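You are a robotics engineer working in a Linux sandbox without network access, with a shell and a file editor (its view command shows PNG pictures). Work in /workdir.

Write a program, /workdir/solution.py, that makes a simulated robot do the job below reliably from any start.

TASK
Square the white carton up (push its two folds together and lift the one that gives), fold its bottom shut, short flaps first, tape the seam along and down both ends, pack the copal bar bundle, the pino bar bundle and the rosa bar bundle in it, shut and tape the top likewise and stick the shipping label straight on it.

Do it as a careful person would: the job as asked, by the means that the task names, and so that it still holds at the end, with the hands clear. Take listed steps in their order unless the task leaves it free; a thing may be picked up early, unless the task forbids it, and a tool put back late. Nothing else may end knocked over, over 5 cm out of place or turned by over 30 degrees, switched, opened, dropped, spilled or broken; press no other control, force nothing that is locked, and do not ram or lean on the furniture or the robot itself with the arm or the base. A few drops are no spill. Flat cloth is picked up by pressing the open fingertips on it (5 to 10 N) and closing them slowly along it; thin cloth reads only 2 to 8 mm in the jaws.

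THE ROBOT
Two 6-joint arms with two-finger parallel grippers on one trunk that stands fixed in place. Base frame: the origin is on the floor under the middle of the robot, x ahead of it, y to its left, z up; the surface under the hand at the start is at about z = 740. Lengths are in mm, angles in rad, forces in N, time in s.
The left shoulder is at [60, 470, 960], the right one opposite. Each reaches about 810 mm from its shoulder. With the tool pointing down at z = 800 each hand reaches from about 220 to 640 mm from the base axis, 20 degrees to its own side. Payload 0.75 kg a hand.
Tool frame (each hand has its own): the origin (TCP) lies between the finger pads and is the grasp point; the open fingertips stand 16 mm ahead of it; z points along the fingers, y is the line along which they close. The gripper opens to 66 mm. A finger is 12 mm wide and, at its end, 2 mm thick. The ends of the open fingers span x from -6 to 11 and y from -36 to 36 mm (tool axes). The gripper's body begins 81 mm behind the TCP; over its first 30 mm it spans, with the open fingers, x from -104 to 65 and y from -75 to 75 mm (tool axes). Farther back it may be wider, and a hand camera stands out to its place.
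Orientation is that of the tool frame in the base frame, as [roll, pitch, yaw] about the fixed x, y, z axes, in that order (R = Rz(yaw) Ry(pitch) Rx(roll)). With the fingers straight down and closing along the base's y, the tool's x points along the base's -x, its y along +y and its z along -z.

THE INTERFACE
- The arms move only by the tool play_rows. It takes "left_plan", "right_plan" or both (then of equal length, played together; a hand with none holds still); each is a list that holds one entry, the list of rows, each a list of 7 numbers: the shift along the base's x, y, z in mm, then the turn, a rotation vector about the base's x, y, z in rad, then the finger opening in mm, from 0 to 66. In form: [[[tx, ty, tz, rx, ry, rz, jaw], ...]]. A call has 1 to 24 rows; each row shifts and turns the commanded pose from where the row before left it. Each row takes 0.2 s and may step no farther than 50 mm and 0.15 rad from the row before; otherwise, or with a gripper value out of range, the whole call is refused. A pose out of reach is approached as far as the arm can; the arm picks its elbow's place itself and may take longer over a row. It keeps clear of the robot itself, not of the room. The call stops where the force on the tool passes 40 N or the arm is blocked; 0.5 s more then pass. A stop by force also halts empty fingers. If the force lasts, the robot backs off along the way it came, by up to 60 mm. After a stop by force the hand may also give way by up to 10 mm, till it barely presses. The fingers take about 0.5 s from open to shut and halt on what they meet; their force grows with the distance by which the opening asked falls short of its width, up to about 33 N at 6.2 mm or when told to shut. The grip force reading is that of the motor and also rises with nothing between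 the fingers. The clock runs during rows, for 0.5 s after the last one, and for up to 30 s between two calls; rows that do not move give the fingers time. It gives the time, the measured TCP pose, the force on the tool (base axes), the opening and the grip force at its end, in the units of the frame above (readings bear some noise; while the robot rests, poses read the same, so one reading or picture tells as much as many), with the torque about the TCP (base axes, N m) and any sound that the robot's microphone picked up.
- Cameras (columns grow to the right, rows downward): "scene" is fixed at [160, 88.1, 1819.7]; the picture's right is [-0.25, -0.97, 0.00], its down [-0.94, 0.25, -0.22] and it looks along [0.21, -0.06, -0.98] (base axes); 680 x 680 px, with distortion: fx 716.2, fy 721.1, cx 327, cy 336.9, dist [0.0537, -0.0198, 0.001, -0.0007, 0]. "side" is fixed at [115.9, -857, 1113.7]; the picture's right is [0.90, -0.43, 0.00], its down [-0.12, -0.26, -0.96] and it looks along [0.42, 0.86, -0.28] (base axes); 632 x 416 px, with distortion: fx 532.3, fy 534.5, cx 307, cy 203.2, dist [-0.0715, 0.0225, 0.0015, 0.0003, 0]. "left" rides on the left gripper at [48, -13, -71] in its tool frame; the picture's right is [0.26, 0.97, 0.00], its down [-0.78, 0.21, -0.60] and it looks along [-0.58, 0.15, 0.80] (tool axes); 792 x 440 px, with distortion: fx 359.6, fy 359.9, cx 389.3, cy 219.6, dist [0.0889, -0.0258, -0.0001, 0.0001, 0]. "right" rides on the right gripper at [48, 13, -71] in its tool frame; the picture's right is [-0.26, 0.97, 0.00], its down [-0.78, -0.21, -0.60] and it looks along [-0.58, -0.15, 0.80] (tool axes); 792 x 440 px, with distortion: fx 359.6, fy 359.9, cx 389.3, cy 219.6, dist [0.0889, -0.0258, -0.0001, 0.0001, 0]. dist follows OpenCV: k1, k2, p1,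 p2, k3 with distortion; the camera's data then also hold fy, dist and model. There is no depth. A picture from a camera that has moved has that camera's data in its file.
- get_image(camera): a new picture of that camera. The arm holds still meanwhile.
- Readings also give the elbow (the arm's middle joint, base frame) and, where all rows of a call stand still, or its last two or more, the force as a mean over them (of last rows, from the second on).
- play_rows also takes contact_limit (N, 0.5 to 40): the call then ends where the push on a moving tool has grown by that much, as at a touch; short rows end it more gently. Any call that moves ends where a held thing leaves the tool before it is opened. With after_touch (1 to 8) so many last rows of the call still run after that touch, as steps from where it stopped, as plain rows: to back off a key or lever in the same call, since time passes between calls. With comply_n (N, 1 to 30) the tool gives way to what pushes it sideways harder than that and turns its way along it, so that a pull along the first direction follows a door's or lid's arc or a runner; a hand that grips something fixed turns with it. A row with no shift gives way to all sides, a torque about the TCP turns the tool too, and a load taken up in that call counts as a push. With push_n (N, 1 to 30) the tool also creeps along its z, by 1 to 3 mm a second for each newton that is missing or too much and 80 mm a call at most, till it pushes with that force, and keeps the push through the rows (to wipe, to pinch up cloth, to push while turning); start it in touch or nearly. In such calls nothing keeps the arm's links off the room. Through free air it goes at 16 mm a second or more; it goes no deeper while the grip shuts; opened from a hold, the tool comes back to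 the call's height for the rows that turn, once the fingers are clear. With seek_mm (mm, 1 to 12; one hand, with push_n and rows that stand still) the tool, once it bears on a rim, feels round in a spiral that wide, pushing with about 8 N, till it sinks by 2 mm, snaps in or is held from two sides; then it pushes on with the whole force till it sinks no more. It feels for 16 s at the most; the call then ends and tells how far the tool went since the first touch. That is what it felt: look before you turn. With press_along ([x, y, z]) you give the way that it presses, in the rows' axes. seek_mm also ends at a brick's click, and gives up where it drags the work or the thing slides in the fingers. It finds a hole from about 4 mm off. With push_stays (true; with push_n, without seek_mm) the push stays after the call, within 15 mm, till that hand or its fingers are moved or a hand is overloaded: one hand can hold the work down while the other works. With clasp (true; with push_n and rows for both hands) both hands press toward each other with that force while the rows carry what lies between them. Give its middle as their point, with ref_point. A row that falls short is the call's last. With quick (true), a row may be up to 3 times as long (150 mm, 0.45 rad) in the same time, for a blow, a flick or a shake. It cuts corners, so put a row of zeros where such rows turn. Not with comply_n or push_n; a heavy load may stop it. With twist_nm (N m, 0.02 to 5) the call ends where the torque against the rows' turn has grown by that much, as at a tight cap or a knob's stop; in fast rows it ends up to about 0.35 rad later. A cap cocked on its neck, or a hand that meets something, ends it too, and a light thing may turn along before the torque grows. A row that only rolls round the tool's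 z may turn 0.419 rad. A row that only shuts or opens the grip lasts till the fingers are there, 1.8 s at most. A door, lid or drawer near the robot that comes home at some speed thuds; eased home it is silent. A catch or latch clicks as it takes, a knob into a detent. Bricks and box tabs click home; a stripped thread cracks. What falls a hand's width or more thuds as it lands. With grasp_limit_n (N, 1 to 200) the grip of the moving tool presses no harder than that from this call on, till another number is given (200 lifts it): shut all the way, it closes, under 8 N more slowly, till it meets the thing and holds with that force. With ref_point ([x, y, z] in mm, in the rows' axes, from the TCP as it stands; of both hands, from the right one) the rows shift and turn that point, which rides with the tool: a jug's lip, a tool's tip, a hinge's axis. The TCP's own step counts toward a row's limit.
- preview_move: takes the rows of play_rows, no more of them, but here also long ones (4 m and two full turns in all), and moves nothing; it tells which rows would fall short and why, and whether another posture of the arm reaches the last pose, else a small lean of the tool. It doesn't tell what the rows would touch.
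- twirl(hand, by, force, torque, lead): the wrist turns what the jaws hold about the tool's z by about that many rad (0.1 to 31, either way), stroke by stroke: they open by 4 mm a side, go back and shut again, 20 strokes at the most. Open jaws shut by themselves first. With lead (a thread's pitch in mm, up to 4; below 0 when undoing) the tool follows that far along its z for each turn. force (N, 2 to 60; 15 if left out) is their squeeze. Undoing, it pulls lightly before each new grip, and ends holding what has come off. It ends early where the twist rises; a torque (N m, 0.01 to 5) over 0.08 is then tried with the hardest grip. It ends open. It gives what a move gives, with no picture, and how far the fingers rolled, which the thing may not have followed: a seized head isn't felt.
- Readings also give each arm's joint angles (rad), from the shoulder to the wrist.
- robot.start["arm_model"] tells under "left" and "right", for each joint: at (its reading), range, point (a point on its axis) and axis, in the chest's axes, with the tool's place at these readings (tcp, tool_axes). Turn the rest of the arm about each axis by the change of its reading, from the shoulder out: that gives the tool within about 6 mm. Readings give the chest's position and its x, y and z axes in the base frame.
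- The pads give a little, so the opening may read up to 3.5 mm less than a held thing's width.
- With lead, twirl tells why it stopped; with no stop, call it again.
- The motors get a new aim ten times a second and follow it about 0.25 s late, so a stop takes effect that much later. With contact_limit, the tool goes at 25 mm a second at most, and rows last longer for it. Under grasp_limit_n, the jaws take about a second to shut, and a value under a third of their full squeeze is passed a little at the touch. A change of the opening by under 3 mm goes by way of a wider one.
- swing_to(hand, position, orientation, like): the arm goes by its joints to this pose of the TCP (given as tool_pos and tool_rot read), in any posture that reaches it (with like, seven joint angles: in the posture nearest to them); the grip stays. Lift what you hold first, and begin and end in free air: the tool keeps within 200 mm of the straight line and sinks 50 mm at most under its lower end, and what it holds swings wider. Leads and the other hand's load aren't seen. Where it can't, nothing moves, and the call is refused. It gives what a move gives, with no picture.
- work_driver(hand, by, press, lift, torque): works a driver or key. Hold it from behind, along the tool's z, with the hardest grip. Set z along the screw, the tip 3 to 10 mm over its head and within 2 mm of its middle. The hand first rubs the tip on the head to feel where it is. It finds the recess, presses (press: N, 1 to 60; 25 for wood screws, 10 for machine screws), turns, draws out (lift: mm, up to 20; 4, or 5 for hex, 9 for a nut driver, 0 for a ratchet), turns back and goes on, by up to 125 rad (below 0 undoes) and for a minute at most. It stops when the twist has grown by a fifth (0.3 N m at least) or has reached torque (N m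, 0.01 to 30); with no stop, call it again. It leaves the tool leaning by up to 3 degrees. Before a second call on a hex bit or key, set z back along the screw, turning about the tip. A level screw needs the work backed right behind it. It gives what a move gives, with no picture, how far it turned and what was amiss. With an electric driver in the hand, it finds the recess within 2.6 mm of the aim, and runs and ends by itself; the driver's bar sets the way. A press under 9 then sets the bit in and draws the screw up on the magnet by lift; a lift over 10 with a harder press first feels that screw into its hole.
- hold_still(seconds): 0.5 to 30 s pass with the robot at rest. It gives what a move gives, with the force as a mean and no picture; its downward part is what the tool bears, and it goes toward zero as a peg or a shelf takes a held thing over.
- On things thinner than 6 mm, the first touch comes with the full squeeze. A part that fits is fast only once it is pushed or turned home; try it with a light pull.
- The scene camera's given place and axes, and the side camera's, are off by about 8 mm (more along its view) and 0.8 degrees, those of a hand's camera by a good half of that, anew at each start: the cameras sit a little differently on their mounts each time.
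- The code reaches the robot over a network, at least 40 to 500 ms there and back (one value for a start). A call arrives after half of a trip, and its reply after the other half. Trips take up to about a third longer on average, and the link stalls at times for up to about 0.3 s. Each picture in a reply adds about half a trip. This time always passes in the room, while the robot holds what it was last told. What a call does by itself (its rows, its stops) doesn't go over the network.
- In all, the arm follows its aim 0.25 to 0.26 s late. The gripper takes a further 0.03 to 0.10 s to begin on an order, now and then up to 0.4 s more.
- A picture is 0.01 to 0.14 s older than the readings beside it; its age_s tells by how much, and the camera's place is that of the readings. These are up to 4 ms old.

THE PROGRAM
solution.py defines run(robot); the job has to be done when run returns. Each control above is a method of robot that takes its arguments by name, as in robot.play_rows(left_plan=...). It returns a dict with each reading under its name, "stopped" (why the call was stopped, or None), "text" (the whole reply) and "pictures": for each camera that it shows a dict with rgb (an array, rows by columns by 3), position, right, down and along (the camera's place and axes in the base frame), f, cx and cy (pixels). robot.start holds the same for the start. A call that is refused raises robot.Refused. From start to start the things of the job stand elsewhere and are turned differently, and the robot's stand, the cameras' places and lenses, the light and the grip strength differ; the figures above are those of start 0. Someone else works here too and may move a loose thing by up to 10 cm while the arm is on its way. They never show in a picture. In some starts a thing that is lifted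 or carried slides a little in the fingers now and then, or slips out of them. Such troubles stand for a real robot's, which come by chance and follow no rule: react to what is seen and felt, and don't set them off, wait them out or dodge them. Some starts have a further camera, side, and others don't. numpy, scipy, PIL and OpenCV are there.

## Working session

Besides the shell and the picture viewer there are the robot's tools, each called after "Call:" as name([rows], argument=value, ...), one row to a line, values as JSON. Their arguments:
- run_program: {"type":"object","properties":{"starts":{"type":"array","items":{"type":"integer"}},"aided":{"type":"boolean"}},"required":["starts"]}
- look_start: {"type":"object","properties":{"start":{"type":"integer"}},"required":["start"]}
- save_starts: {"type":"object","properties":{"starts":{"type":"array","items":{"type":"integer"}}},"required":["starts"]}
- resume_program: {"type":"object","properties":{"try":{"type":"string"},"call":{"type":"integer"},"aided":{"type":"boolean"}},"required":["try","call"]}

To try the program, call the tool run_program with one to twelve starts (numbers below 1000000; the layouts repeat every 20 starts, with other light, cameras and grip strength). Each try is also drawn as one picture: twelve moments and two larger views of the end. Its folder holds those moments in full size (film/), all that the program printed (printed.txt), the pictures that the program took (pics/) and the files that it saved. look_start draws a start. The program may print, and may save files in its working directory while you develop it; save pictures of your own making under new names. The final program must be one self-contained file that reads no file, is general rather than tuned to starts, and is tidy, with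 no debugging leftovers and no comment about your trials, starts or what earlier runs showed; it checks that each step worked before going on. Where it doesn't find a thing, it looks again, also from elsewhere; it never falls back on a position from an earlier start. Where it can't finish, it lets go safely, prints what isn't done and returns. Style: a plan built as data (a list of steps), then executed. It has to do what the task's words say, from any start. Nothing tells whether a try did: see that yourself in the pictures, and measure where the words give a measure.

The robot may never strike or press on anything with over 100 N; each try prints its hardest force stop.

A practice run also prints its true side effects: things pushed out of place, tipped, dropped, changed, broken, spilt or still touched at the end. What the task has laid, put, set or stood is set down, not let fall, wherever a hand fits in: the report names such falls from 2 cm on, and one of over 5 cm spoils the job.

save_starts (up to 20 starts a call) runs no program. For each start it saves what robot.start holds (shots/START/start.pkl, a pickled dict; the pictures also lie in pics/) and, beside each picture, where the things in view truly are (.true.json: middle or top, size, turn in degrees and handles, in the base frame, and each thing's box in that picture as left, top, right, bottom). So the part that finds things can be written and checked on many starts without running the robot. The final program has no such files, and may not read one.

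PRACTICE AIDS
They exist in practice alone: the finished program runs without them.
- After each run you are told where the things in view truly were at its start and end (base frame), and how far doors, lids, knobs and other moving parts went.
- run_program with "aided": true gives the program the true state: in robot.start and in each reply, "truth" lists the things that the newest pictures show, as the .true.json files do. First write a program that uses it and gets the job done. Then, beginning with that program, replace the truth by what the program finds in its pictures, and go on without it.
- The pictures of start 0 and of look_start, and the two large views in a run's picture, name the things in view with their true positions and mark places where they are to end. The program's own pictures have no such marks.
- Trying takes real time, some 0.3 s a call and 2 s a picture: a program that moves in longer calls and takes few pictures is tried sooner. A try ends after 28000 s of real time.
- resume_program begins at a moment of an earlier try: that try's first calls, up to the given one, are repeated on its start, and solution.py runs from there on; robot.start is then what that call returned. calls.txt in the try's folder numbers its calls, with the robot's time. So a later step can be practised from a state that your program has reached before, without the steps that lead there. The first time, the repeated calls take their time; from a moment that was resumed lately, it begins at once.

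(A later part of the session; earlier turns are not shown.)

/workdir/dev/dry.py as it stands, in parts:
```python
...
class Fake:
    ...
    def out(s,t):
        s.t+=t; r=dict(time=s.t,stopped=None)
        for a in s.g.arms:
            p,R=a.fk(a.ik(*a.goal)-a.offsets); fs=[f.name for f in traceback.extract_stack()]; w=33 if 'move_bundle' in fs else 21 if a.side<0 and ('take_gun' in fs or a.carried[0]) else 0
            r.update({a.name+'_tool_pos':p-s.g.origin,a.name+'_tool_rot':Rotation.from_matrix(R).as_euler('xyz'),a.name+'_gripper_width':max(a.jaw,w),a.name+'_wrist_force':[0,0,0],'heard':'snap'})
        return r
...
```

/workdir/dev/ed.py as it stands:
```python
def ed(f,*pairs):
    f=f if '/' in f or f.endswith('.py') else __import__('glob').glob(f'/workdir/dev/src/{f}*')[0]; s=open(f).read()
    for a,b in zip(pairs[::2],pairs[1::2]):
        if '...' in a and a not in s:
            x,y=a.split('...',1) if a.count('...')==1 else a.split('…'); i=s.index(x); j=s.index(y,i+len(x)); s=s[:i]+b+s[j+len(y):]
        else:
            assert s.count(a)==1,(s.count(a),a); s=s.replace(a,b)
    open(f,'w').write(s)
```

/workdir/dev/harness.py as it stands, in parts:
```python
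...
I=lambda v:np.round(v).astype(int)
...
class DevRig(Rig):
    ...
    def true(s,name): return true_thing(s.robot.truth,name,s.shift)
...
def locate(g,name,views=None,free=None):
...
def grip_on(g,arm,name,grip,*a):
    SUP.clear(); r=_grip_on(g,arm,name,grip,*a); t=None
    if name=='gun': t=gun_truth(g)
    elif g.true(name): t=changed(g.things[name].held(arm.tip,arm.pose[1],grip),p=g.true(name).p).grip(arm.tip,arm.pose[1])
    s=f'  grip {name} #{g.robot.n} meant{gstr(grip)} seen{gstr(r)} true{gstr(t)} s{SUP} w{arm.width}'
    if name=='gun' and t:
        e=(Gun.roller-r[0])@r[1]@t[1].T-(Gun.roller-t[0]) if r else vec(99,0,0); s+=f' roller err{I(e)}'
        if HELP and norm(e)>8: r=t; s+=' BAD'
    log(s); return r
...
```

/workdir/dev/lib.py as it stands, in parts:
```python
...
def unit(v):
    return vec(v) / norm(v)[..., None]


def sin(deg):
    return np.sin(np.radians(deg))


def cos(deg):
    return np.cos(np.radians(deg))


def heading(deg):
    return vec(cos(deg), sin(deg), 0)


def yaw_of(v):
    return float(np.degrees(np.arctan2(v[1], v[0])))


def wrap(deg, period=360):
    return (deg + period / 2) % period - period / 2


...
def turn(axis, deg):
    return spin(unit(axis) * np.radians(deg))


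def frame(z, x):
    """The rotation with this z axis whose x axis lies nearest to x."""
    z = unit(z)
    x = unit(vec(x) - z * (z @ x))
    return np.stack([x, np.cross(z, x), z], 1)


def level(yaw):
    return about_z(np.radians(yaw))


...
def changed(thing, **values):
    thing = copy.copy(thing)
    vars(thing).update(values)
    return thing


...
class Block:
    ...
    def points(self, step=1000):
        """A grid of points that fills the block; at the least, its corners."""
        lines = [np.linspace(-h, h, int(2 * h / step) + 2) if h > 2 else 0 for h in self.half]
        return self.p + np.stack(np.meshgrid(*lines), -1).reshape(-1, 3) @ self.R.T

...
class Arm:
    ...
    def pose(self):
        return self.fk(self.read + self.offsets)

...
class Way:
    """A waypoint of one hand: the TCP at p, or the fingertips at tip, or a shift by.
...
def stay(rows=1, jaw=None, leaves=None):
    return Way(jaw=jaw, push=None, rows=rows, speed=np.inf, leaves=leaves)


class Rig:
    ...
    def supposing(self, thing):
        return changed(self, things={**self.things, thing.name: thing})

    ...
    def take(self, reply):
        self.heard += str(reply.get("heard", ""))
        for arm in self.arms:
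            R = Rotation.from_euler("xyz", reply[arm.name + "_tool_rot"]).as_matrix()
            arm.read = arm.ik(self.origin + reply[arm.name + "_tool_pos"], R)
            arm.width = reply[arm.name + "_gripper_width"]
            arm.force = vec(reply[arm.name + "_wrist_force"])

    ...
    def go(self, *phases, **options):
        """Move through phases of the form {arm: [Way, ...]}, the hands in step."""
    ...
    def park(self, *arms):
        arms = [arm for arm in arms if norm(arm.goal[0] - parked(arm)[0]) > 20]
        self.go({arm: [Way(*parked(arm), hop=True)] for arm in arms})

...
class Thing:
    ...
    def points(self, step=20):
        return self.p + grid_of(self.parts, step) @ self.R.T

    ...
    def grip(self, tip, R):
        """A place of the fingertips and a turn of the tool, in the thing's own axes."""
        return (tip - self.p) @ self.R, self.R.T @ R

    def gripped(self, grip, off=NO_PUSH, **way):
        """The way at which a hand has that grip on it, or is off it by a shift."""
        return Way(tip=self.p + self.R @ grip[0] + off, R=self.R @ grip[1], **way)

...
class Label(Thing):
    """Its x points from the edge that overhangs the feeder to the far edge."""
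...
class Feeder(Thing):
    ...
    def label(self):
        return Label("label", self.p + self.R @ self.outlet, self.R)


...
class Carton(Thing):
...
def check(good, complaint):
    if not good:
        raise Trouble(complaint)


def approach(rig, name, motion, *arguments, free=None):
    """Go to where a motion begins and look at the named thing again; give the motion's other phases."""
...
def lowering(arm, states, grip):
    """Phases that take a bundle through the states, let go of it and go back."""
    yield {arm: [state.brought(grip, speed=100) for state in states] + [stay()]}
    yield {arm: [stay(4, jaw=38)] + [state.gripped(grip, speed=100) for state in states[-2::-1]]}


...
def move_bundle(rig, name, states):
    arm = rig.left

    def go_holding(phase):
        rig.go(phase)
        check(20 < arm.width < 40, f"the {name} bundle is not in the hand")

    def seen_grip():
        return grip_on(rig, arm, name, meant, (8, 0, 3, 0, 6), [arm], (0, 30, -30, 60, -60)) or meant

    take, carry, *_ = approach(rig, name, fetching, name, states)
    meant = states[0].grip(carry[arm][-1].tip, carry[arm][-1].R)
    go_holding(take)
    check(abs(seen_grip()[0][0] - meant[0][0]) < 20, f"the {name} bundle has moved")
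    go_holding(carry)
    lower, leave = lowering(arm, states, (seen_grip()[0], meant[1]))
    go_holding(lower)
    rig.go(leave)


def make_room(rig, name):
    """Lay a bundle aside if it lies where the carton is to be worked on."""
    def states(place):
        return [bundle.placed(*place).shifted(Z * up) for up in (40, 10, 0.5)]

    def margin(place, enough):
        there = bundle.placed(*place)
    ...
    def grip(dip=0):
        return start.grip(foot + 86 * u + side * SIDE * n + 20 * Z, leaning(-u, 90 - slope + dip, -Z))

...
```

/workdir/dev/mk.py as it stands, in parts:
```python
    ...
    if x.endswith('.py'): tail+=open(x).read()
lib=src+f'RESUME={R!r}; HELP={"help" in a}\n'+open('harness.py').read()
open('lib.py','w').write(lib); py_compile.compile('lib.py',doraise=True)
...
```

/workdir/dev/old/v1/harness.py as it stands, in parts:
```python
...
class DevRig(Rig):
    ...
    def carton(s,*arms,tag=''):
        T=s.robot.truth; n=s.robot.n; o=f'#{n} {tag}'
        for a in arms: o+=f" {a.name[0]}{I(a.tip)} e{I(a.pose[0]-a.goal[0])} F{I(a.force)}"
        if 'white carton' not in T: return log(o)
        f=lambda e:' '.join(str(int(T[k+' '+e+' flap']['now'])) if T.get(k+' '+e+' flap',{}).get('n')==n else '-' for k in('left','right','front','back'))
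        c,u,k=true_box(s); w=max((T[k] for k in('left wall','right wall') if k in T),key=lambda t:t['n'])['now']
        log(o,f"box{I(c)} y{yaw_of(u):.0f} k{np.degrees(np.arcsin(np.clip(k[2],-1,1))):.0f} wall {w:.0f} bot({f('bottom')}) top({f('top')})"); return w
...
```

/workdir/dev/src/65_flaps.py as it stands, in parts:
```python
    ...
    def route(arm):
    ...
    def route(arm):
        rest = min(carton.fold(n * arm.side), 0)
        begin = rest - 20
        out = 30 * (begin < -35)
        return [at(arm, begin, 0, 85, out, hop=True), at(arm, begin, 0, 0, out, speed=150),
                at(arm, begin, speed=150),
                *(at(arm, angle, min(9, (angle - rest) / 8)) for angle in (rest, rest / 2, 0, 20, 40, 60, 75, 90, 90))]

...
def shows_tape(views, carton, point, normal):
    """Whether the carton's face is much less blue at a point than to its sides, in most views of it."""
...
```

```bash
cd /workdir/dev && export OMP_NUM_THREADS=1 && sed -i "s/'heard':'snap'/'heard':'rip'/" dry.py && python3 - <<'E'
from ed import ed
ed('65','''def label_laying(rig, grip):...    def over(''','''def label_place(carton):
    """The label, as it is to lie on the front top flap."""
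    foot, u, _ = carton.axes
    return Label("label", foot - carton.R[:, 2] * 30 + Z * (carton.rim + 2), frame(Z, u))


def label_laying(rig, grip):
    """Phases that lay the label on the carton, far edge first, and press it on."""
    carton, (left, right), label = rig.carton, rig.arms, label_place(rig.carton)
    middle, u, flat = label.p, label.R[:, 0], label.gripped(grip)
    ahead = heading(yaw_of(flat.R[:, 2]))
    span = np.max((label.points(1000) - flat.tip) @ ahead)

    def arc(angle, up=0, **way):
        return Way(tip=flat.tip + span * (ahead * (1 - cos(angle)) + Z * sin(angle)) + Z * up, R=flat.R, **way)

    def over(''','''    yield {left: [Way(by=4 * Z, jaw=8)...Y)]}
''','''    yield {left: [Way(by=4 * Z, jaw=8), stay(2), Way(by=4 * Z - 30 * ahead, speed=30),
                  Way(by=30 * Z - 30 * ahead, speed=60), Way(by=80 * Z + 100 * Y)]}
''','''def stick_label(rig):...    locate(rig, "carton")
''','''def label_grip(rig, meant):
    """How the left hand holds the label, which hangs from it aslant; None if it is not seen there."""
    droop = turn(unit(np.cross(meant[1][:, 2], Z)), 35)
    seen = grip_on(rig.supposing(Label("label")), rig.left, "label", (meant[0], droop @ meant[1]),
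                   (4, 4, 0.5, 2, 5, 4), rig.arms)
    return seen and (seen[0] * (1, 1, 0), level(yaw_of(seen[1][:, 2]) - yaw_of(meant[1][:, 2])) @ meant[1])


def stick_label(rig):
    rig.park(rig.right)
    take, carry, *_ = approach(rig, "feeder", labelling)
    meant = rig.things["feeder"].label.grip(take[rig.left][1].tip, take[rig.left][1].R)
    rig.go(take, {arm: route[:1] for arm, route in carry.items()})
    label_grip(rig, meant)
    rig.go(*label_laying(rig, meant))
    views = locate(rig, "carton")
    over_tape = label_place(rig.carton).p + 15 * rig.carton.R[:, 2]
    check(not shows_tape(views, rig.carton, over_tape, Z), "the label is not on the carton")
''')
ed('55','''    go_holding(carry)
    lower, leave...    rig.go(leave)
''','''    try:
        go_holding(carry)
        lower, leave = lowering(arm, states, (seen_grip()[0], meant[1]))
        go_holding(lower)
    except Trouble:
        if holds():
            raised, high, over = carry[arm]
            rig.go({arm: [Way(by=Z * (over.tip - arm.tip), speed=80), changed(high, hop=True)]},
                   *lowering(arm, [raised.leaves, lying], meant))
        raise
    rig.go(leave)
''','''    def go_holding(phase):
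        rig.go(phase)
        check(20 < arm.width < 40, ''','''    def holds():
        return 20 < arm.width < 40

    def go_holding(phase):
        rig.go(phase)
        check(holds(), ''','''    meant = states[0].grip(carry''','''    lying, meant = rig.things[name], states[0].grip(carry''')
s=open('harness.py').read()
s=s.replace("""    if name=='gun' and t:
""","""    if name=='label' and t: s=f"  grip label #{g.robot.n} s{SUP} seen{r and (I(r[0]),round(-yaw_of(r[1][:,2]),1))} true{I(t[0])} {wrap(g.true(name).yaw-yaw_of(arm.pose[1][:,2])):.1f}"
    if name=='gun' and t:
""")
open('harness.py','w').write(s)
E
./mk.py help tries=3; sed -n '/^=22/,/^=23/p' ../runs/068_start58/out.txt | cut -c1-140; python3 dry.py 24 25 27 29 30 31 32 33 34 35 36 37 38 39| cut -c1-520 | sed 's/| [2-4]:lay[^|]*m[0-9]* [0-9]*s //g; s/work //g'
```

```text
23 06:37
=22 pack #360 768s
see rosa #365 [352 253 64] s[8] moved[1 0 0] err[1 1 -1 -1]
!! Could not pack the rosa bundle: the rosa bundle is not in the hand.
see carton #376 [305 -64 -74] k90 z51 o88 f[-45 2 -45 7] s[7,7,2] moved[1 1 0] err[0 1 0 0 0 1 2 1 0]
=22 pack #376 800s
see rosa #383 [325 217 65] s[6,8] moved[-28 -36 1] err[0 1 -1 -1]
see rosa #388 [326 218 65] s[8] moved[1 1 0] err[1 2 -1 -1]
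grip rosa #394 meant[0 0 14]/10.0/0.0 seen[0 0 16]/9.5/0.0 true[3 0 15]/10.0/0.0 s[7] w33.2
grip rosa #400 meant[0 0 14]/10.0/0.0 seen[0 0 13]/10.7/-0.0 true[2 -1 14]/10.0/0.0 s[7] w33.2
see carton #406 [305 -65 -74] k89 z51 o89 f[-44 2 -48 9] s[6,6,1] moved[-1 -1 0] err[-1 0 1 0 1 1 2 -1 1]
=23 bring #406 853s
*25 sim728 cpu23 3:lay [600 170 25] m19 0s | 5:[395 -100 -84] m14 0s | 7:[355 -150 -40] m13 0s | 8:[355 -150 -40] m13 0s | 15:[350 -110 -62] m12 0s | 16:[347 -64 -56] m2 9s | 17:[347 -64 -56] m2 8s | 19:plan move a bundle (10,-20,0,10) m4 l.t[287 25 864][10,19] | 20:plan move a bundle (20,0,0,30) m2 l.t[292 -101 788][10,12] | 23:[355 -150 -40] m13 0s | 31 TROUBLE the label is not on the carton
*24 sim657 cpu67 3:lay [400 260 25] m11 0s | 7:[337 -150 -40] m13 4s | 8:[337 -150 -40] m13 4s | 15:[350 -110 -62] m12 0s | 16:[329 -64 -62] m4 8s | 17:[329 -64 -62] m4 8s | 20:plan move a bundle (10,0,0,10) m4 l.reach[7] | 23:[337 -186 -52] m9 37s | 31 TROUBLE the label is not on the carton
*27 sim731 cpu63 3:lay [340 275 0] m15 0s | 5:[395 -100 -78] m20 1s | 7:[355 -150 -40] m13 0s | 8:[355 -150 -40] m13 0s | 15:[350 -110 -62] m12 0s | 16:[329 -64 -62] m4 8s | 17:[329 -64 -62] m4 8s | 20:plan move a bundle (10,0,0,10) m4 l.reach[7] | 23:[337 -186 -52] m9 40s | 31 TROUBLE the label is not on the carton
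*29 sim721 cpu25 3:lay [420 215 -25] m15 0s | 5:[395 -100 -78] m14 1s | 7:[355 -150 -40] m13 0s | 8:[355 -150 -40] m13 0s | 15:[350 -110 -62] m12 0s | 16:[347 -64 -62] m2 8s | 17:[347 -64 -62] m2 9s | 19:plan move a bundle (20,0,0,30) m2 l.t[406 -33 788][10,11] | 20:plan move a bundle (10,-20,0,10) m4 l.t[297 30 865][9,19] | 23:[355 -150 -46] m13 1s | 31 TROUBLE the label is not on the carton
*31 sim733 cpu20 2:lay [340 215 25] m11 0s | 5:[377 -118 -72] m11 4s | 7:[355 -150 -40] m13 0s | 8:[355 -150 -40] m13 0s | 15:[350 -110 -62] m12 0s | 16:[329 -64 -62] m4 9s | 23:[355 -150 -40] m13 0s | 31 TROUBLE the label is not on the carton
*32 sim755 cpu35 2:lay [380 200 -25] m42 0s | 5:[377 -190 -78] m13 12s | 7:[355 -150 -40] m13 0s | 8:[355 -150 -40] m13 0s | 15:[350 -110 -62] m12 0s | 16:[329 -64 -62] m4 7s | 23:[355 -150 -40] m13 0s | 30:[386 -117 -55] m-4 8s | 31:plan stick the label on (-45,65,1) m-1 l.t[273 -81 788][14,7] | 31 TROUBLE the label is not on the carton
*33 sim730 cpu29 3:lay [520 170 0] m13 0s | 5:[377 -136 -72] m12 6s | 7:[355 -150 -40] m13 0s | 7:plan stand the carton up (15,25,-30,38) m1 thing | 8:[355 -150 -40] m13 0s | 15:[350 -110 -62] m12 0s | 16:[329 -64 -56] m4 8s | 17:[329 -64 -56] m4 8s | 20:plan move a bundle (10,-20,0,10) m4 l.t[269 25 864][10,20] | 23:[355 -150 -40] m13 0s | 31 TROUBLE the label is not on the carton
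*34 sim736 cpu64 2:lay [440 200 -50] m21 0s | 5:[377 -100 -78] m12 2s | 7:[355 -150 -40] m13 0s | 8:[355 -150 -40] m13 0s | 15:[350 -110 -62] m12 0s | 16:[329 -64 -62] m4 8s | 17:[329 -64 -62] m4 8s | 20:plan move a bundle (10,0,0,10) m4 l.reach[7] | 23:[337 -186 -52] m9 38s | 31 TROUBLE the label is not on the carton
*30 sim705 cpu169 4:lay [320 365 0] m22 0s | 5:[377 -118 -84] m7 4s | 7:[319 -168 -46] m6 31s | 8:[319 -168 -46] m6 30s | 15:[350 -110 -62] m12 0s | 16:[329 -64 -62] m4 8s | 17:[329 -64 -62] m4 8s | 20:plan move a bundle (10,0,0,10) m4 l.reach[7] | 23:[337 -186 -52] m-0 40s | 23:[337 -186 -52] m-0 42s | 27:plan tape the seam (-5,-60,48) m3 thing | 31 TROUBLE the label is not on the carton
*35 sim752 cpu26 3:lay [460 245 -90] m12 0s | 5:[395 -100 -84] m11 0s | 7:[355 -150 -40] m13 0s | 8:[355 -150 -40] m13 0s | 15:[350 -110 -62] m12 0s | 16:[329 -64 -62] m4 9s | 17:[329 -64 -62] m4 9s | 20:plan move a bundle (10,-20,0,10) m4 l.t[279 30 864][9,19] | 23:[355 -150 -40] m13 1s | 31 TROUBLE the label is not on the carton
*37 sim655 cpu20 4:lay [580 350 0] m11 0s | 7:[355 -150 -40] m13 0s | 8:[355 -150 -40] m13 0s | 15:[350 -110 -62] m12 0s | 16:[329 -64 -62] m4 7s | 17:[329 -64 -62] m4 7s | 20:plan move a bundle (10,-20,0,10) m4 l.t[279 30 864][9,20] | 23:[355 -150 -40] m13 0s | 31 TROUBLE the label is not on the carton
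*36 sim723 cpu56 2:lay [360 215 0] m29 0s | 7:[355 -150 -40] m13 0s | 8:[355 -150 -40] m13 0s | 15:[350 -110 -62] m12 0s | 16:[329 -64 -62] m4 8s | 23:[337 -186 -52] m10 38s | 31 TROUBLE the label is not on the carton
*38 sim723 cpu62 3:lay [520 290 0] m11 0s | 5:[395 -100 -84] m15 0s | 7:[355 -150 -40] m13 0s | 8:[355 -150 -40] m13 0s | 15:[350 -110 -62] m12 0s | 16:[347 -64 -62] m3 8s | 17:[347 -64 -62] m3 8s | 19:plan move a bundle (10,-20,0,10) m4 l.t[297 30 864][10,19] | 20:plan move a bundle (10,-20,180,10) m3 l.b[556 180 777][2,29] | 23:[337 -186 -52] m10 38s | 31 TROUBLE the label is not on the carton
*39 sim740 cpu66 3:lay [420 215 -90] m12 0s | 5:[395 -136 -84] m11 1s | 7:[337 -150 -40] m13 3s | 8:[337 -150 -40] m13 4s | 15:[350 -110 -62] m12 0s | 16:[329 -64 -62] m4 8s | 17:[329 -64 -62] m4 7s | 20:plan move a bundle (10,-20,0,10) m4 l.t[279 30 864][9,20] | 23:[337 -186 -52] m9 37s | 23:plan carry the carton by its short flaps (45,0,1,-1) m4 l.reach[16] | 31 TROUBLE the label is not on the carton
```

```bash
cd /workdir/dev; wc -l src/*; cat src/35_room*; cat dry.py
```

```text
  114 src/00_head.py
   63 src/05_shapes.py
   97 src/10_arm.py
  159 src/20_cam.py
  216 src/30_rig.py
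  205 src/35_room.py
  261 src/40_things.py
  206 src/45_sight.py
   82 src/50_start.py
  116 src/55_bundles.py
  190 src/60_carton.py
  308 src/65_flaps.py
  149 src/70_plan.py
 2166 total
# ---------------------------------------------------------------- room to move

DOWN = frame(-Z, -X)
STAND = Block((-115, 0, 733), (300, 700, 100))
FINGER_BALLS = vec((2, 0, 9, 6), (3, 4, -8, 8), (4, 8, -28, 11), (11, 11, -50, 13), (0, 12, -72, 14),
                   (-7, 4, -8, 8), (-16, 8, -28, 10), (-26, 11, -50, 13))
HAND_BALLS = vec(*((0, y, -96, 15) for y in (-60, -35, 35, 60)), (0, 70, -88, 10), (0, -70, -88, 10),
                 *((x, y, -96, 15) for x in (-20, 20) for y in (-25, 0, 25)),
                 (48, 13, -83, 17), (48, -13, -83, 17), (-52, 0, -118, 22), (-84, 0, -108, 24),
                 (0, 0, -130, 32), (0, 0, -165, 28), (0, 0, -200, 32))
FOREARM_BALLS = 7
AMPLE = 10   # mm of room beyond which no better variant is sought


def parked(arm):
    return vec(320, 500 * arm.side, 1060), DOWN


def poses(arm, route, count=0):
    """Positions, rotations and jaws along a list of ways, kept up for at least count entries."""
    states = [(*arm.goal, arm.jaw, NO_PUSH)]
    for way in route + [stay()] * (count - len(route)):
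        states.append(way.after(*states[-1]))
    return [vec(column) for column in zip(*states[1:])][:3]


def balls(arm, p, R, jaw, cargo=None):
    """Spheres (x, y, z, radius) for the forearm, hand, fingers and cargo in each of the poses."""
    finger = FINGER_BALLS + np.outer(jaw, [0, 0.5, 0, 0])[:, None]
    parts = [np.tile(HAND_BALLS, (len(p), 1, 1)), finger, finger * [1, -1, 1, 1]]
    if cargo is not None:
        parts.append(np.tile(np.insert(cargo, 3, 5, axis=1), (len(p), 1, 1)))
    hand = np.concatenate(parts, 1)
    hand[..., :3] = p[:, None] + hand[..., :3] @ R.transpose(0, 2, 1)
    q = arm.ik(p, R)
    elbow = arm.shoulder + about_z(-arm.side * q[:, 0]) @ about_y(q[:, 1]) @ UPPER_ARM
    fore = np.linspace(elbow, p - HAND * R[..., 2], FOREARM_BALLS, endpoint=False, axis=1)
    return np.concatenate([np.insert(fore, 3, 30, axis=2), hand], 1)


def whole_arm(arm, read, jaw):
    """Spheres that cover all of an arm at those readings, with no gaps between them."""
    joints, _, (p, R) = arm.chain(read + arm.offsets)
    body = balls(arm, p[None], R[None], [jaw])[0]
    fingers = [np.linspace([*(p + R @ (2, side * (jaw / 2 + 1), 11)), 6.5],
                           [*(p + R @ (0, side * (jaw / 2 + 20), -70)), 24], 16) for side in (1, -1)]
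    limbs = [np.linspace([*a, 45], [*b, 45], 9) for a, b in zip((joints[0] - 130 * Z, *joints[1:3]), joints[1:4])]
    return np.concatenate([body[FOREARM_BALLS:FOREARM_BALLS + len(HAND_BALLS)], *fingers, *limbs])


def clearance(thing, blocks):
    """The gap between a thing and the nearest of the blocks, if that is less than 60 mm."""
    points = thing.points()
    size = norm(points - thing.p).max() + 60
    return min([60] + [block.distance(points).min() for block in blocks if block.distance(thing.p) < size])


def margins(ways, blocks=(), touched=(), cargo=None):
    """Yield the margins, in mm, by which {arm: [Way, ...]} stay in reach and clear of things.

    Fingers and cargo, but no other part, may meet the bench and the blocks that are touched.
    """
    count, bodies = max(map(len, ways.values())), []
    for arm, route in ways.items():
        p, R, jaw = poses(arm, route, count)
        yield arm.slack(p, R)
        q = arm.ik(p, R)
        leaps = np.abs(np.diff(q, axis=0, prepend=q[:1]))
        leaps[[i for i, way in enumerate(route) if way.hop]] = 0
        yield 60 * (1.6 - leaps)
        bodies.append(balls(arm, p, R, jaw, (cargo or {}).get(arm)))
    for body in bodies:
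        bare = body[:, :FOREARM_BALLS + len(HAND_BALLS)]
        yield 4 * (bare[..., 2] - bare[..., 3] - TABLE)   # heights are known best
        for some, part in ((STAND, *blocks), body), (touched, bare):
            for block in some:
                yield block.distance(part[..., :3]) - part[..., 3]
    for a, b in itertools.combinations(bodies, 2):
        yield norm(a[:, :, None, :3] - b[:, None, :, :3]) - a[:, :, None, 3] - b[:, None, :, 3] - 6


def passage(ways, blocks, cargo):
    """The least margin of a move, where a tight place at its very start or end is no fault."""
    steps = np.max([norm(np.diff(poses(arm, route, max(map(len, ways.values())))[0], axis=0))
                    for arm, route in ways.items()], 0)
    gone = np.r_[0, np.cumsum(steps + 5)]
    near_start, near_end = np.clip(1.5 - gone / 60, 0, 1), np.clip(1.5 - (gone[-1] - gone) / 60, 0, 1)
    least = np.inf
    for margin in margins(ways, blocks, cargo=cargo):
        m = margin.reshape(len(gone), -1).min(1)
        excuse = np.maximum(np.maximum(near_start, m == m[0]) * max(12 - m[0], 0),
                            np.maximum(near_end, m == m[-1]) * max(12 - m[-1], 0))
        least = min(least, (m + excuse).min())
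    return least


def within_reach(arm, p, R):
    """The pose, or one near it that the arm can take."""
    stretch = p - HAND * R[:, 2] - arm.shoulder
    q = arm.ik(p - unit(stretch) * max(norm(stretch) - REACH + 14, 0), R) - arm.offsets
    return arm.fk(np.clip(q, JOINT_MIN + 0.045, JOINT_MAX - 0.045) + arm.offsets)


def detours(arm, p, R, jaw, speed):
    """Routes of a free hand to a pose, turning its joints evenly, the plainest first."""
    def lifted(p, R, up, back=0):
        return within_reach(arm, p + Z * up + unit((parked(arm)[0] - p) * [1, 1, 0] + 1e-3) * back, R)

    def through(*vias):
        route, stops = [], (arm.goal, *vias, (p, R))
        for a, b in zip(stops, stops[1:]):
            qa, qb = arm.ik(*a), arm.ik(*b)
            count = int(norm((qb - qa) * [1.3, 1.3, 1, 0.8, 1, 0.8]) / 0.13) + 1
            for t in fractions(count):
                here = arm.fk(qa + t * (qb - qa))
                sag = a[0][2] + t * (b[0][2] - a[0][2]) - here[0][2]
                route.append(Way(*(lifted(*here, sag) if sag > 2 else here), jaw, speed=speed))
        return route

    here = arm.goal
    return [through(), through(lifted(*here, 70), lifted(p, R, 50)),
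            through(lifted(*here, 160), lifted(p, R, 130)),
            through(lifted(*here, 50), lifted(*here, 110, 130), lifted(p, R, 110, 130), lifted(p, R, 50)),
            through(lifted(*here, 90), lifted(*here, 150, 90), parked(arm), lifted(p, R, 150, 90), lifted(p, R, 70))]


def best(margin, options, enough=-np.inf):
    """The first of the options with ample room, or else the one with the most, and that room.

    margin(option, enough) may cut its work short once it knows that it gives less than enough.
    """
    found, most = None, -np.inf
    for option in options:
        room = margin(option, max(most, enough))
        if room > most:
            found, most = option, room
        if most >= AMPLE:
            break
    return found, most


def least(rooms, enough):
    found = np.inf
    for room in rooms:
        found = min(found, np.min(room))
        if found <= enough:
            break
    return found


def choose(what, margin, options):
    option, room = best(margin, options)
    if room < -3:
        raise Trouble(f"there is no room to {what}")
    return option


def mixes(*choices):
    """All combinations of the choices, those of early entries first."""
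    picks = sorted(itertools.product(*(range(len(c)) for c in choices)), key=sum)
    return [tuple(c[i] for c, i in zip(choices, pick)) for pick in picks]


class Motion:
    """One thing to do with the hands, in variants.

    Put before a function that yields its phases, whose last arguments are picked from the choices.
    """

    def __init__(self, purpose, *choices, touches=()):
        self.purpose, self.options, self.touches = purpose, mixes(*choices), touches

    def __call__(self, phases):
        self.phases = phases
        return self

    def rooms(self, rig, *arguments):
        ways = {}
        for phase in self.phases(rig, *arguments):
            done = max(map(len, ways.values()), default=0)
            for arm, route in phase.items():
                before = ways.get(arm, route[:1] * done)
                ways[arm] = before + [stay()] * (done - len(before)) + route
        states = dict.fromkeys(way.leaves for route in ways.values() for way in route if way.leaves)
        moved = {thing.name for thing in states}
        blocks = rig.blocks(*moved, *self.touches)
        yield from margins(ways, blocks, [b for name in self.touches for b in rig.things[name].firm_blocks()])
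        for name in moved:
            before = clearance(rig.things[name], blocks + [STAND])
            gaps = (clearance(thing, blocks + [STAND]) for thing in states if thing.name == name)
            yield from (2 * gap - AMPLE for gap in gaps if gap < before - 1)

    def margin(self, rig, *arguments):
        return lambda option, enough: least(self.rooms(rig, *arguments, *option), enough)

    def room(self, rig, *arguments, enough=-np.inf):
        return best(self.margin(rig, *arguments), self.options, enough)[1]

    def variant(self, rig, *arguments):
        return choose(self.purpose, self.margin(rig, *arguments), self.options)

    def plan(self, rig, *arguments):
        return list(self.phases(rig, *arguments, *self.variant(rig, *arguments)))


# dry.py [layouts]: kinematic dry run of the whole plan
import lib; from lib import *
import sys
class Fake:
    class Refused(Exception): pass
    def __init__(s,g): s.g=g; s.start={}; s.t=0
    def out(s,t):
        s.t+=t; r=dict(time=s.t,stopped=None)
        for a in s.g.arms:
            p,R=a.fk(a.ik(*a.goal)-a.offsets); fs=[f.name for f in traceback.extract_stack()]; w=33 if 'move_bundle' in fs else 21 if a.side<0 and ('take_gun' in fs or a.carried[0]) else 0
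            r.update({a.name+'_tool_pos':p-s.g.origin,a.name+'_tool_rot':Rotation.from_matrix(R).as_euler('xyz'),a.name+'_gripper_width':max(a.jaw,w),a.name+'_wrist_force':[0,0,0],'heard':'rip'})
        return r
    def play_rows(s,**k): return s.out(len((k.get('left_plan') or k['right_plan'])[0])*.2+.8)
    def swing_to(s,**k): return s.out(3)
    def hold_still(s,seconds): return s.out(seconds+.3)
DevRig.look=lambda s,c:None; DevRig.true=lambda *a:None
def _loc(g,name,views=None,free=None):
    if not views: overview(g,g.things[name].p,0,free)
lib.shows_tape=lambda *a:'turn_over' not in [f.name for f in traceback.extract_stack()]; lib.locate=_loc; lib.grip_on=lambda g,a,n,grip,*r:grip; lib.evidence=lambda v,p,*a:np.ones(p.shape[:-1])
def rig_of(s):
    g=loads(f'/workdir/dev/surveys/{s}.pkl')[0]; g.robot=Spy(Fake(g)); return g
def f(s,upto=99):
    g=rig_of(s); O=[]; t0=time.time()
    for i,st in enumerate(PLAN[:upto]):
        if i<2: continue
        lib.log=lambda *a:O.append(f'{i}:'+' '.join(map(str,a)).strip().replace('choose ',''))
        try: st.action(g,*st.arguments)
        except Trouble as e: O.append(f'{i} TROUBLE {e}'); break
    log(f'*{s} sim{g.robot.time:.0f} cpu{time.time()-t0:.0f}',' | '.join(O)); return g
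if __name__=='__main__':
    from multiprocessing import Pool
    def h(s): f(s,int(os.environ.get('UPTO',99)))
    Pool(2).map(h,[int(a) for a in sys.argv[1:]] or range(20,40),1)
```

```bash
cd /workdir/dev; cat src/60_carton*; cat ed.py
```

```text
# ---------------------------------------------------------------- steps: handling the carton

@Motion("drag the flat carton", (25, 38, 47), (25, 10, 38), (0, 45, -45, 85, -85), (190, 130, None), (1, 3, 0.4))
def dragging(rig, place, left_tilt, right_tilt, across, along, bend):
    def at(arm, carton, up=0, **way):
        foot, u, n = carton.axes
        spot = u * (-90 if arm is rig.left else along) + n * across if along else u * WIDTH / 2
        tip = foot + spot + Z * (FLOOR + 1 + up)
        return Way(tip=tip, R=leaning(arm.toward(tip), left_tilt if arm is rig.left else right_tilt, -Z), **way)

    start, path, arms = rig.carton, rig.carton.sliding(place, bend), rig.arms if along else [rig.right]
    yield {arm: [at(arm, start, 85 + WIDTH * sin(start.opened), jaw=0, hop=True)] for arm in arms}
    yield {arm: [at(arm, start, 8), at(arm, start, push=-10 * Z, rows=3),
                 *(at(arm, carton, push=-10 * Z, speed=60, leaves=carton) for carton in path), stay(),
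                 at(arm, path[-1], 10, rows=2), at(arm, path[-1], 90)] for arm in arms}


def by_flap(start, path, turned, shift, tilt, sense):
    """One hand's routes over an upper flap, onto it, and with it along a path; turned tells which flap."""
    def at(carton, up=0, **way):
        point, normal = carton.on_flap(heading(carton.yaw + turned), bent, 46)
        along = unit(np.cross(Z, normal))
        return Way(tip=point + along * shift + Z * up, R=leaning(along, tilt, along * sense), **way)

    bent = np.clip(start.fold(heading(start.yaw + turned)), -15, 15)
    return ([at(start, 70, jaw=44, hop=True)], [at(start, speed=80), stay(), stay(3, jaw=0)],
            [*(at(carton, 7, speed=100, leaves=carton) for carton in (start, *path)),
             at(path[-1], rows=2), stay(3, jaw=30), at(path[-1], 50, speed=100)])


@Motion("carry the carton by a long flap", (0, 20, -20, 35, -35), (1, -1))
def taking_over(rig, place, tilt, sense):
    for route in by_flap(rig.carton, rig.carton.sliding(place), -90, -60, tilt, sense):
        yield {rig.left: route}


@Motion("carry the carton by its short flaps", (35, 45, 20), (0, 20, 35, -20), (1, -1), (1, -1))
def carrying(rig, place, left_tilt, right_tilt, left_sense, right_sense):
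    start, skew = rig.carton, np.clip(rig.carton.opened - 90, -22, 22)
    path = changed(start, opened=90).sliding(place)
    path += [changed(start, opened=90 - skew).placed(*place)] * int(abs(skew)) + path[-1:]
    for routes in zip(by_flap(start, path, 180, -20, left_tilt, left_sense),
                      by_flap(start, path, 0, -20, right_tilt, right_sense)):
        yield dict(zip(rig.arms, routes))


@Motion("slide the carton", (33, 40), (43, 35, 25))
def clasping(rig, place, left_tilt, right_tilt):
    def route(arm, tilt, sense, edge, jaw):
        inward = u * arm.side
        R = leaning(inward, tilt, Z * sense)

        def at(carton, gap, force=0, up=0, **way):
            grip = start.grip(foot + Z * (start.rim - 60) - inward * (END + CARD / 2 + gap) - R[:, 0] * edge, R)
            return carton.gripped(grip, Z * up, jaw=jaw, push=carton.axes[1] * arm.side * force, **way)

        return [at(start, 35, up=85, hop=True), at(start, 10), at(start, 0, 10, speed=15), stay(),
                *(at(carton, 0, 10, 3, speed=80, leaves=carton) for carton in path),
                at(path[-1], 12, speed=40), at(path[-1], 45, up=100)]

    start, (foot, u, _), path = rig.carton, rig.carton.axes, rig.carton.sliding(place)
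    yield {rig.left: route(rig.left, left_tilt, -1, -6, 0), rig.right: route(rig.right, right_tilt, 1, 11, 50)}


# As the carton opens: the angle, the right hand's push along and down, the left hand's, and the speed.
OPENING = ((5, 28, 0, 28, 6, 15), (10, 29, -2, 29, 6, 14), (20, 22, -2, 22, 5, 40), (32, 13, -2, 13, 5, 40),
           (45, 10, 0, 10, 4, 50), (60, 8, 2, 8, 4, 50), (72, 7, 8, 6, 4, 50), (85, 6, 20, 2, 4, 50))
OVERFOLD = (98, 3, 18), (110, 1, 15), (122, 0, 12), (134, 0, 11)


@Motion("square the carton", (33, 40, 26), (25, 20, 30), (-15, 10))
def squaring(rig, left_tilt, right_tilt, across):
    carton, (left, right), (foot, u, n) = rig.carton, rig.arms, rig.carton.axes
    stop = foot + n * across - u * (LENGTH / 2 + 2)
    hinge = foot + n * across + u * (LENGTH / 2 + 2) + 2 * Z

    def fold(angle):
        return hinge + WIDTH * (u * cos(angle) + Z * sin(angle))

    def lifting(angle, along, down, speed=50):
        return Way(tip=fold(angle), push=-u * along - Z * down, speed=speed, leaves=changed(carton, opened=angle))

    def opening(stages):
        return {left: [stay(), *(Way(push=u * along - Z * down) for *_, along, down, _ in stages)],
                right: [stay(), *(lifting(*stage[:3], stage[5]) for stage in stages)]}

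    opened = Carton.opened if carton.flat else carton.opened
    start, stages = fold(opened), [stage for stage in OPENING if stage[0] > opened] or OPENING[-1:]
    yield {left: [Way(tip=stop - 12 * u + 90 * Z, R=leaning(u, left_tilt, -n), jaw=0, hop=True)],
           right: [Way(tip=start + 14 * u + 90 * Z, R=leaning(-u, right_tilt, -n), jaw=0, hop=True)]}
    yield {left: [Way(tip=stop - 12 * u + 16 * Z), Way(by=-12 * Z, rows=3)],
           right: [Way(tip=start + 14 * u + 10 * Z), Way(by=-12 * Z)]}
    yield {arm: [Way(by=-5 * Z)] for arm in rig.arms}   # as far as they may feel for the bench
    yield {left: [Way(tip=stop - 12 * u), Way(tip=stop + 2 * u, speed=15), stay()],
           right: [Way(tip=start + 14 * u, speed=15), Way(tip=start - 2 * u), stay()]}
    squeeze = u * stages[0][1]
    yield {left: [Way(push=squeeze / 5 - 6 * Z), Way(push=squeeze - 6 * Z, rows=4)],
           right: [Way(push=-squeeze / 5), Way(push=-squeeze)]}
    yield opening(stages[:-4])
    yield opening(stages[-4:])
    yield {left: [Way(by=10 * Z + 2 * u, push=4 * u, speed=25), stay(2),   # first out of the fold, which may pinch it
                  Way(by=25 * Z - 14 * u), Way(by=130 * Z - 110 * u)]}
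    yield {right: [*(lifting(*stage) for stage in OVERFOLD), stay(42),
                   lifting(120, 0, 8), lifting(105, 0, 5), lifting(97, 0, 0),
                   Way(by=8 * u + 25 * Z, speed=60, leaves=changed(carton, opened=88))]}


def square_up(rig):
    """Push the folds together, lift the one that gives, and overfold so that the carton stays square."""
    if rig.carton.opened < 80:
        down, _, touch, squeeze, begin, *rest = approach(rig, "carton", squaring)
        carton, (left, right) = rig.carton, rig.arms
        rig.go(down)
        floors = rig.feel_down() if carton.flat else dict.fromkeys(rig.arms, 0)
        rig.go({arm: [changed(way, by=Z * floors[arm]) for way in touch[arm][:2]] for arm in rig.arms})
        rig.trim(right, touch[right][1].tip[2] + floors[right])
        touching = {arm: [Way(*arm.goal, speed=50)] for arm in rig.arms}
        rig.go(squeeze)
        check(norm(right.pose[0] - right.goal[0]) < 15, "the finger slips over the fold")
        rig.go(begin)
        if norm(left.tip - right.tip) > LENGTH + WIDTH - 6:
            rig.go(touching)
            rig.note(carton)
            raise Trouble("the fold does not give")
        rig.go(*rest)
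        locate(rig, "carton")
    check(rig.carton.opened > 80, "the carton is not square")


@Motion("stand the carton up", (0, -15, 15, -30, 30), (0, 25, -25), (0, -30, 30), (38, 35))
def upending(rig, place, swivel, ahead, aside, slant):
    lying = changed(rig.carton, opened=max(rig.carton.opened, 80))
    start = lying.shifted(6 * lying.R[:, 1])   # the finger's flank meets the upper flap and sets the grip's depth
    grip = start.parts[5].p + (0, 1.1 * slant - 64, -4), frame(vec(0, sin(slant), -cos(slant)), -Y)
    shift = place + (ahead, aside, swivel - 180) - start.place
    path = [start.rolled(*(start.p[:2] + t * shift[:2]), t * shift[2], -90 * t, 2 + 9 * t) for t in fractions(10)]
    before, after = (carton.R @ grip[1][:, 2] for carton in (start, path[-1]))
    yield {rig.right: [lying.gripped(grip, 70 * Z - 75 * before, jaw=36, hop=True)]}
    yield {rig.right: [lying.gripped(grip, -75 * before), lying.gripped(grip, -8 * before, speed=90),
                       start.gripped(grip, speed=30), stay(), stay(3, jaw=0),
                       *(carton.brought(grip) for carton in path), path[-1].shifted(-10 * Z).brought(grip, rows=2),
                       stay(3, jaw=30), path[-1].gripped(grip, 10 * Z - 60 * after), Way(by=50 * Z)]}


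def stand_up(rig):
    """Take the squared carton by a short bottom flap and stand it on its top flaps."""
    if not rig.carton.stands:
        rig.park(rig.left)
        place, _ = TAPING.best_place(rig.supposing(rig.carton.rolled(0, 0, 180, -90)))
        rig.go(*approach(rig, "carton", upending, place))
        locate(rig, "carton")
    check(rig.carton.stands and rig.carton.upper == BOTTOM, "the carton does not stand bottom up")


@Motion("turn the carton over", (0, -15, 15, -30), (26, 32), (-1, 1))
def turning(rig, swivel, slope, side):
    start, (left, right), (foot, u, n) = rig.carton, rig.arms, rig.carton.axes
    lid = foot + side * 46 * n + Z * (start.rim + 7)   # beside the tape

    def grip(dip=0):
        return start.grip(foot + 86 * u + side * SIDE * n + 20 * Z, leaning(-u, 90 - slope + dip, -Z))

    path = {t: start.rolled(*start.p[:2], swivel * t, 180 * side * t, 2 + 4 * t) for t in fractions(20)}
    end = path[1].shifted(-6 * Z)
    yield {left: [Way(tip=lid + 30 * Z, R=leaning(heading(-70), 35, -Z), jaw=0, hop=True)],
           right: [start.gripped(grip(), 50 * u + 80 * Z, jaw=26, hop=True), start.gripped(grip(), 50 * u + 40 * Z)]}
    yield {left: [Way(tip=lid + 2 * Z), Way(tip=lid - 2 * Z, push=-20 * Z, rows=3)],
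           right: [start.gripped(grip(), 45 * u), stay(), start.gripped(grip(), 25 * u, speed=30),
                   start.gripped(grip(), push=-4 * u, speed=30), stay(), stay(3, jaw=0)]}
    yield {left: [Way(by=30 * Z), Way(by=80 * Z + 160 * Y)]}
    yield {right: [*(carton.brought(grip(75 * max(t - 0.8, 0))) for t, carton in path.items()), end.brought(grip(15))]}
    yield {right: [stay(3, jaw=16), Way(by=30 * Z + 8 * u, speed=80),
                   Way(by=70 * Z + 10 * u, R=end.gripped(grip(35)).R, speed=80)]}


def turn_over(rig):
    """Roll the carton over by a top flap; the left hand takes it over before the right lets go."""
    if rig.carton.upper == BOTTOM:
        *roll, let_go = approach(rig, "carton", turning)
        before = rig.carton
        rig.go(*roll)
        if shows_tape(rig.glance(), before, before.foot + Z * before.rim, Z):
            rig.note(before)
            raise Trouble("the carton has not come along")
        take, carry = approach(rig, "carton", taking_over, PACKING.best_place(rig)[0], free=[rig.left])
        rig.go(take, let_go, {rig.right: [Way(by=60 * Z - 50 * rig.right.toward(rig.right.tip))]}, carry)
        locate(rig, "carton")
    check(rig.carton.stands and rig.carton.upper == TOP, "the carton does not stand top up")


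def ed(f,*pairs):
    f=f if '/' in f or f.endswith('.py') else __import__('glob').glob(f'/workdir/dev/src/{f}*')[0]; s=open(f).read()
    for a,b in zip(pairs[::2],pairs[1::2]):
        if '...' in a and a not in s:
            x,y=a.split('...',1) if a.count('...')==1 else a.split('…'); i=s.index(x); j=s.index(y,i+len(x)); s=s[:i]+b+s[j+len(y):]
        else:
            assert s.count(a)==1,(s.count(a),a); s=s.replace(a,b)
    open(f,'w').write(s)
```

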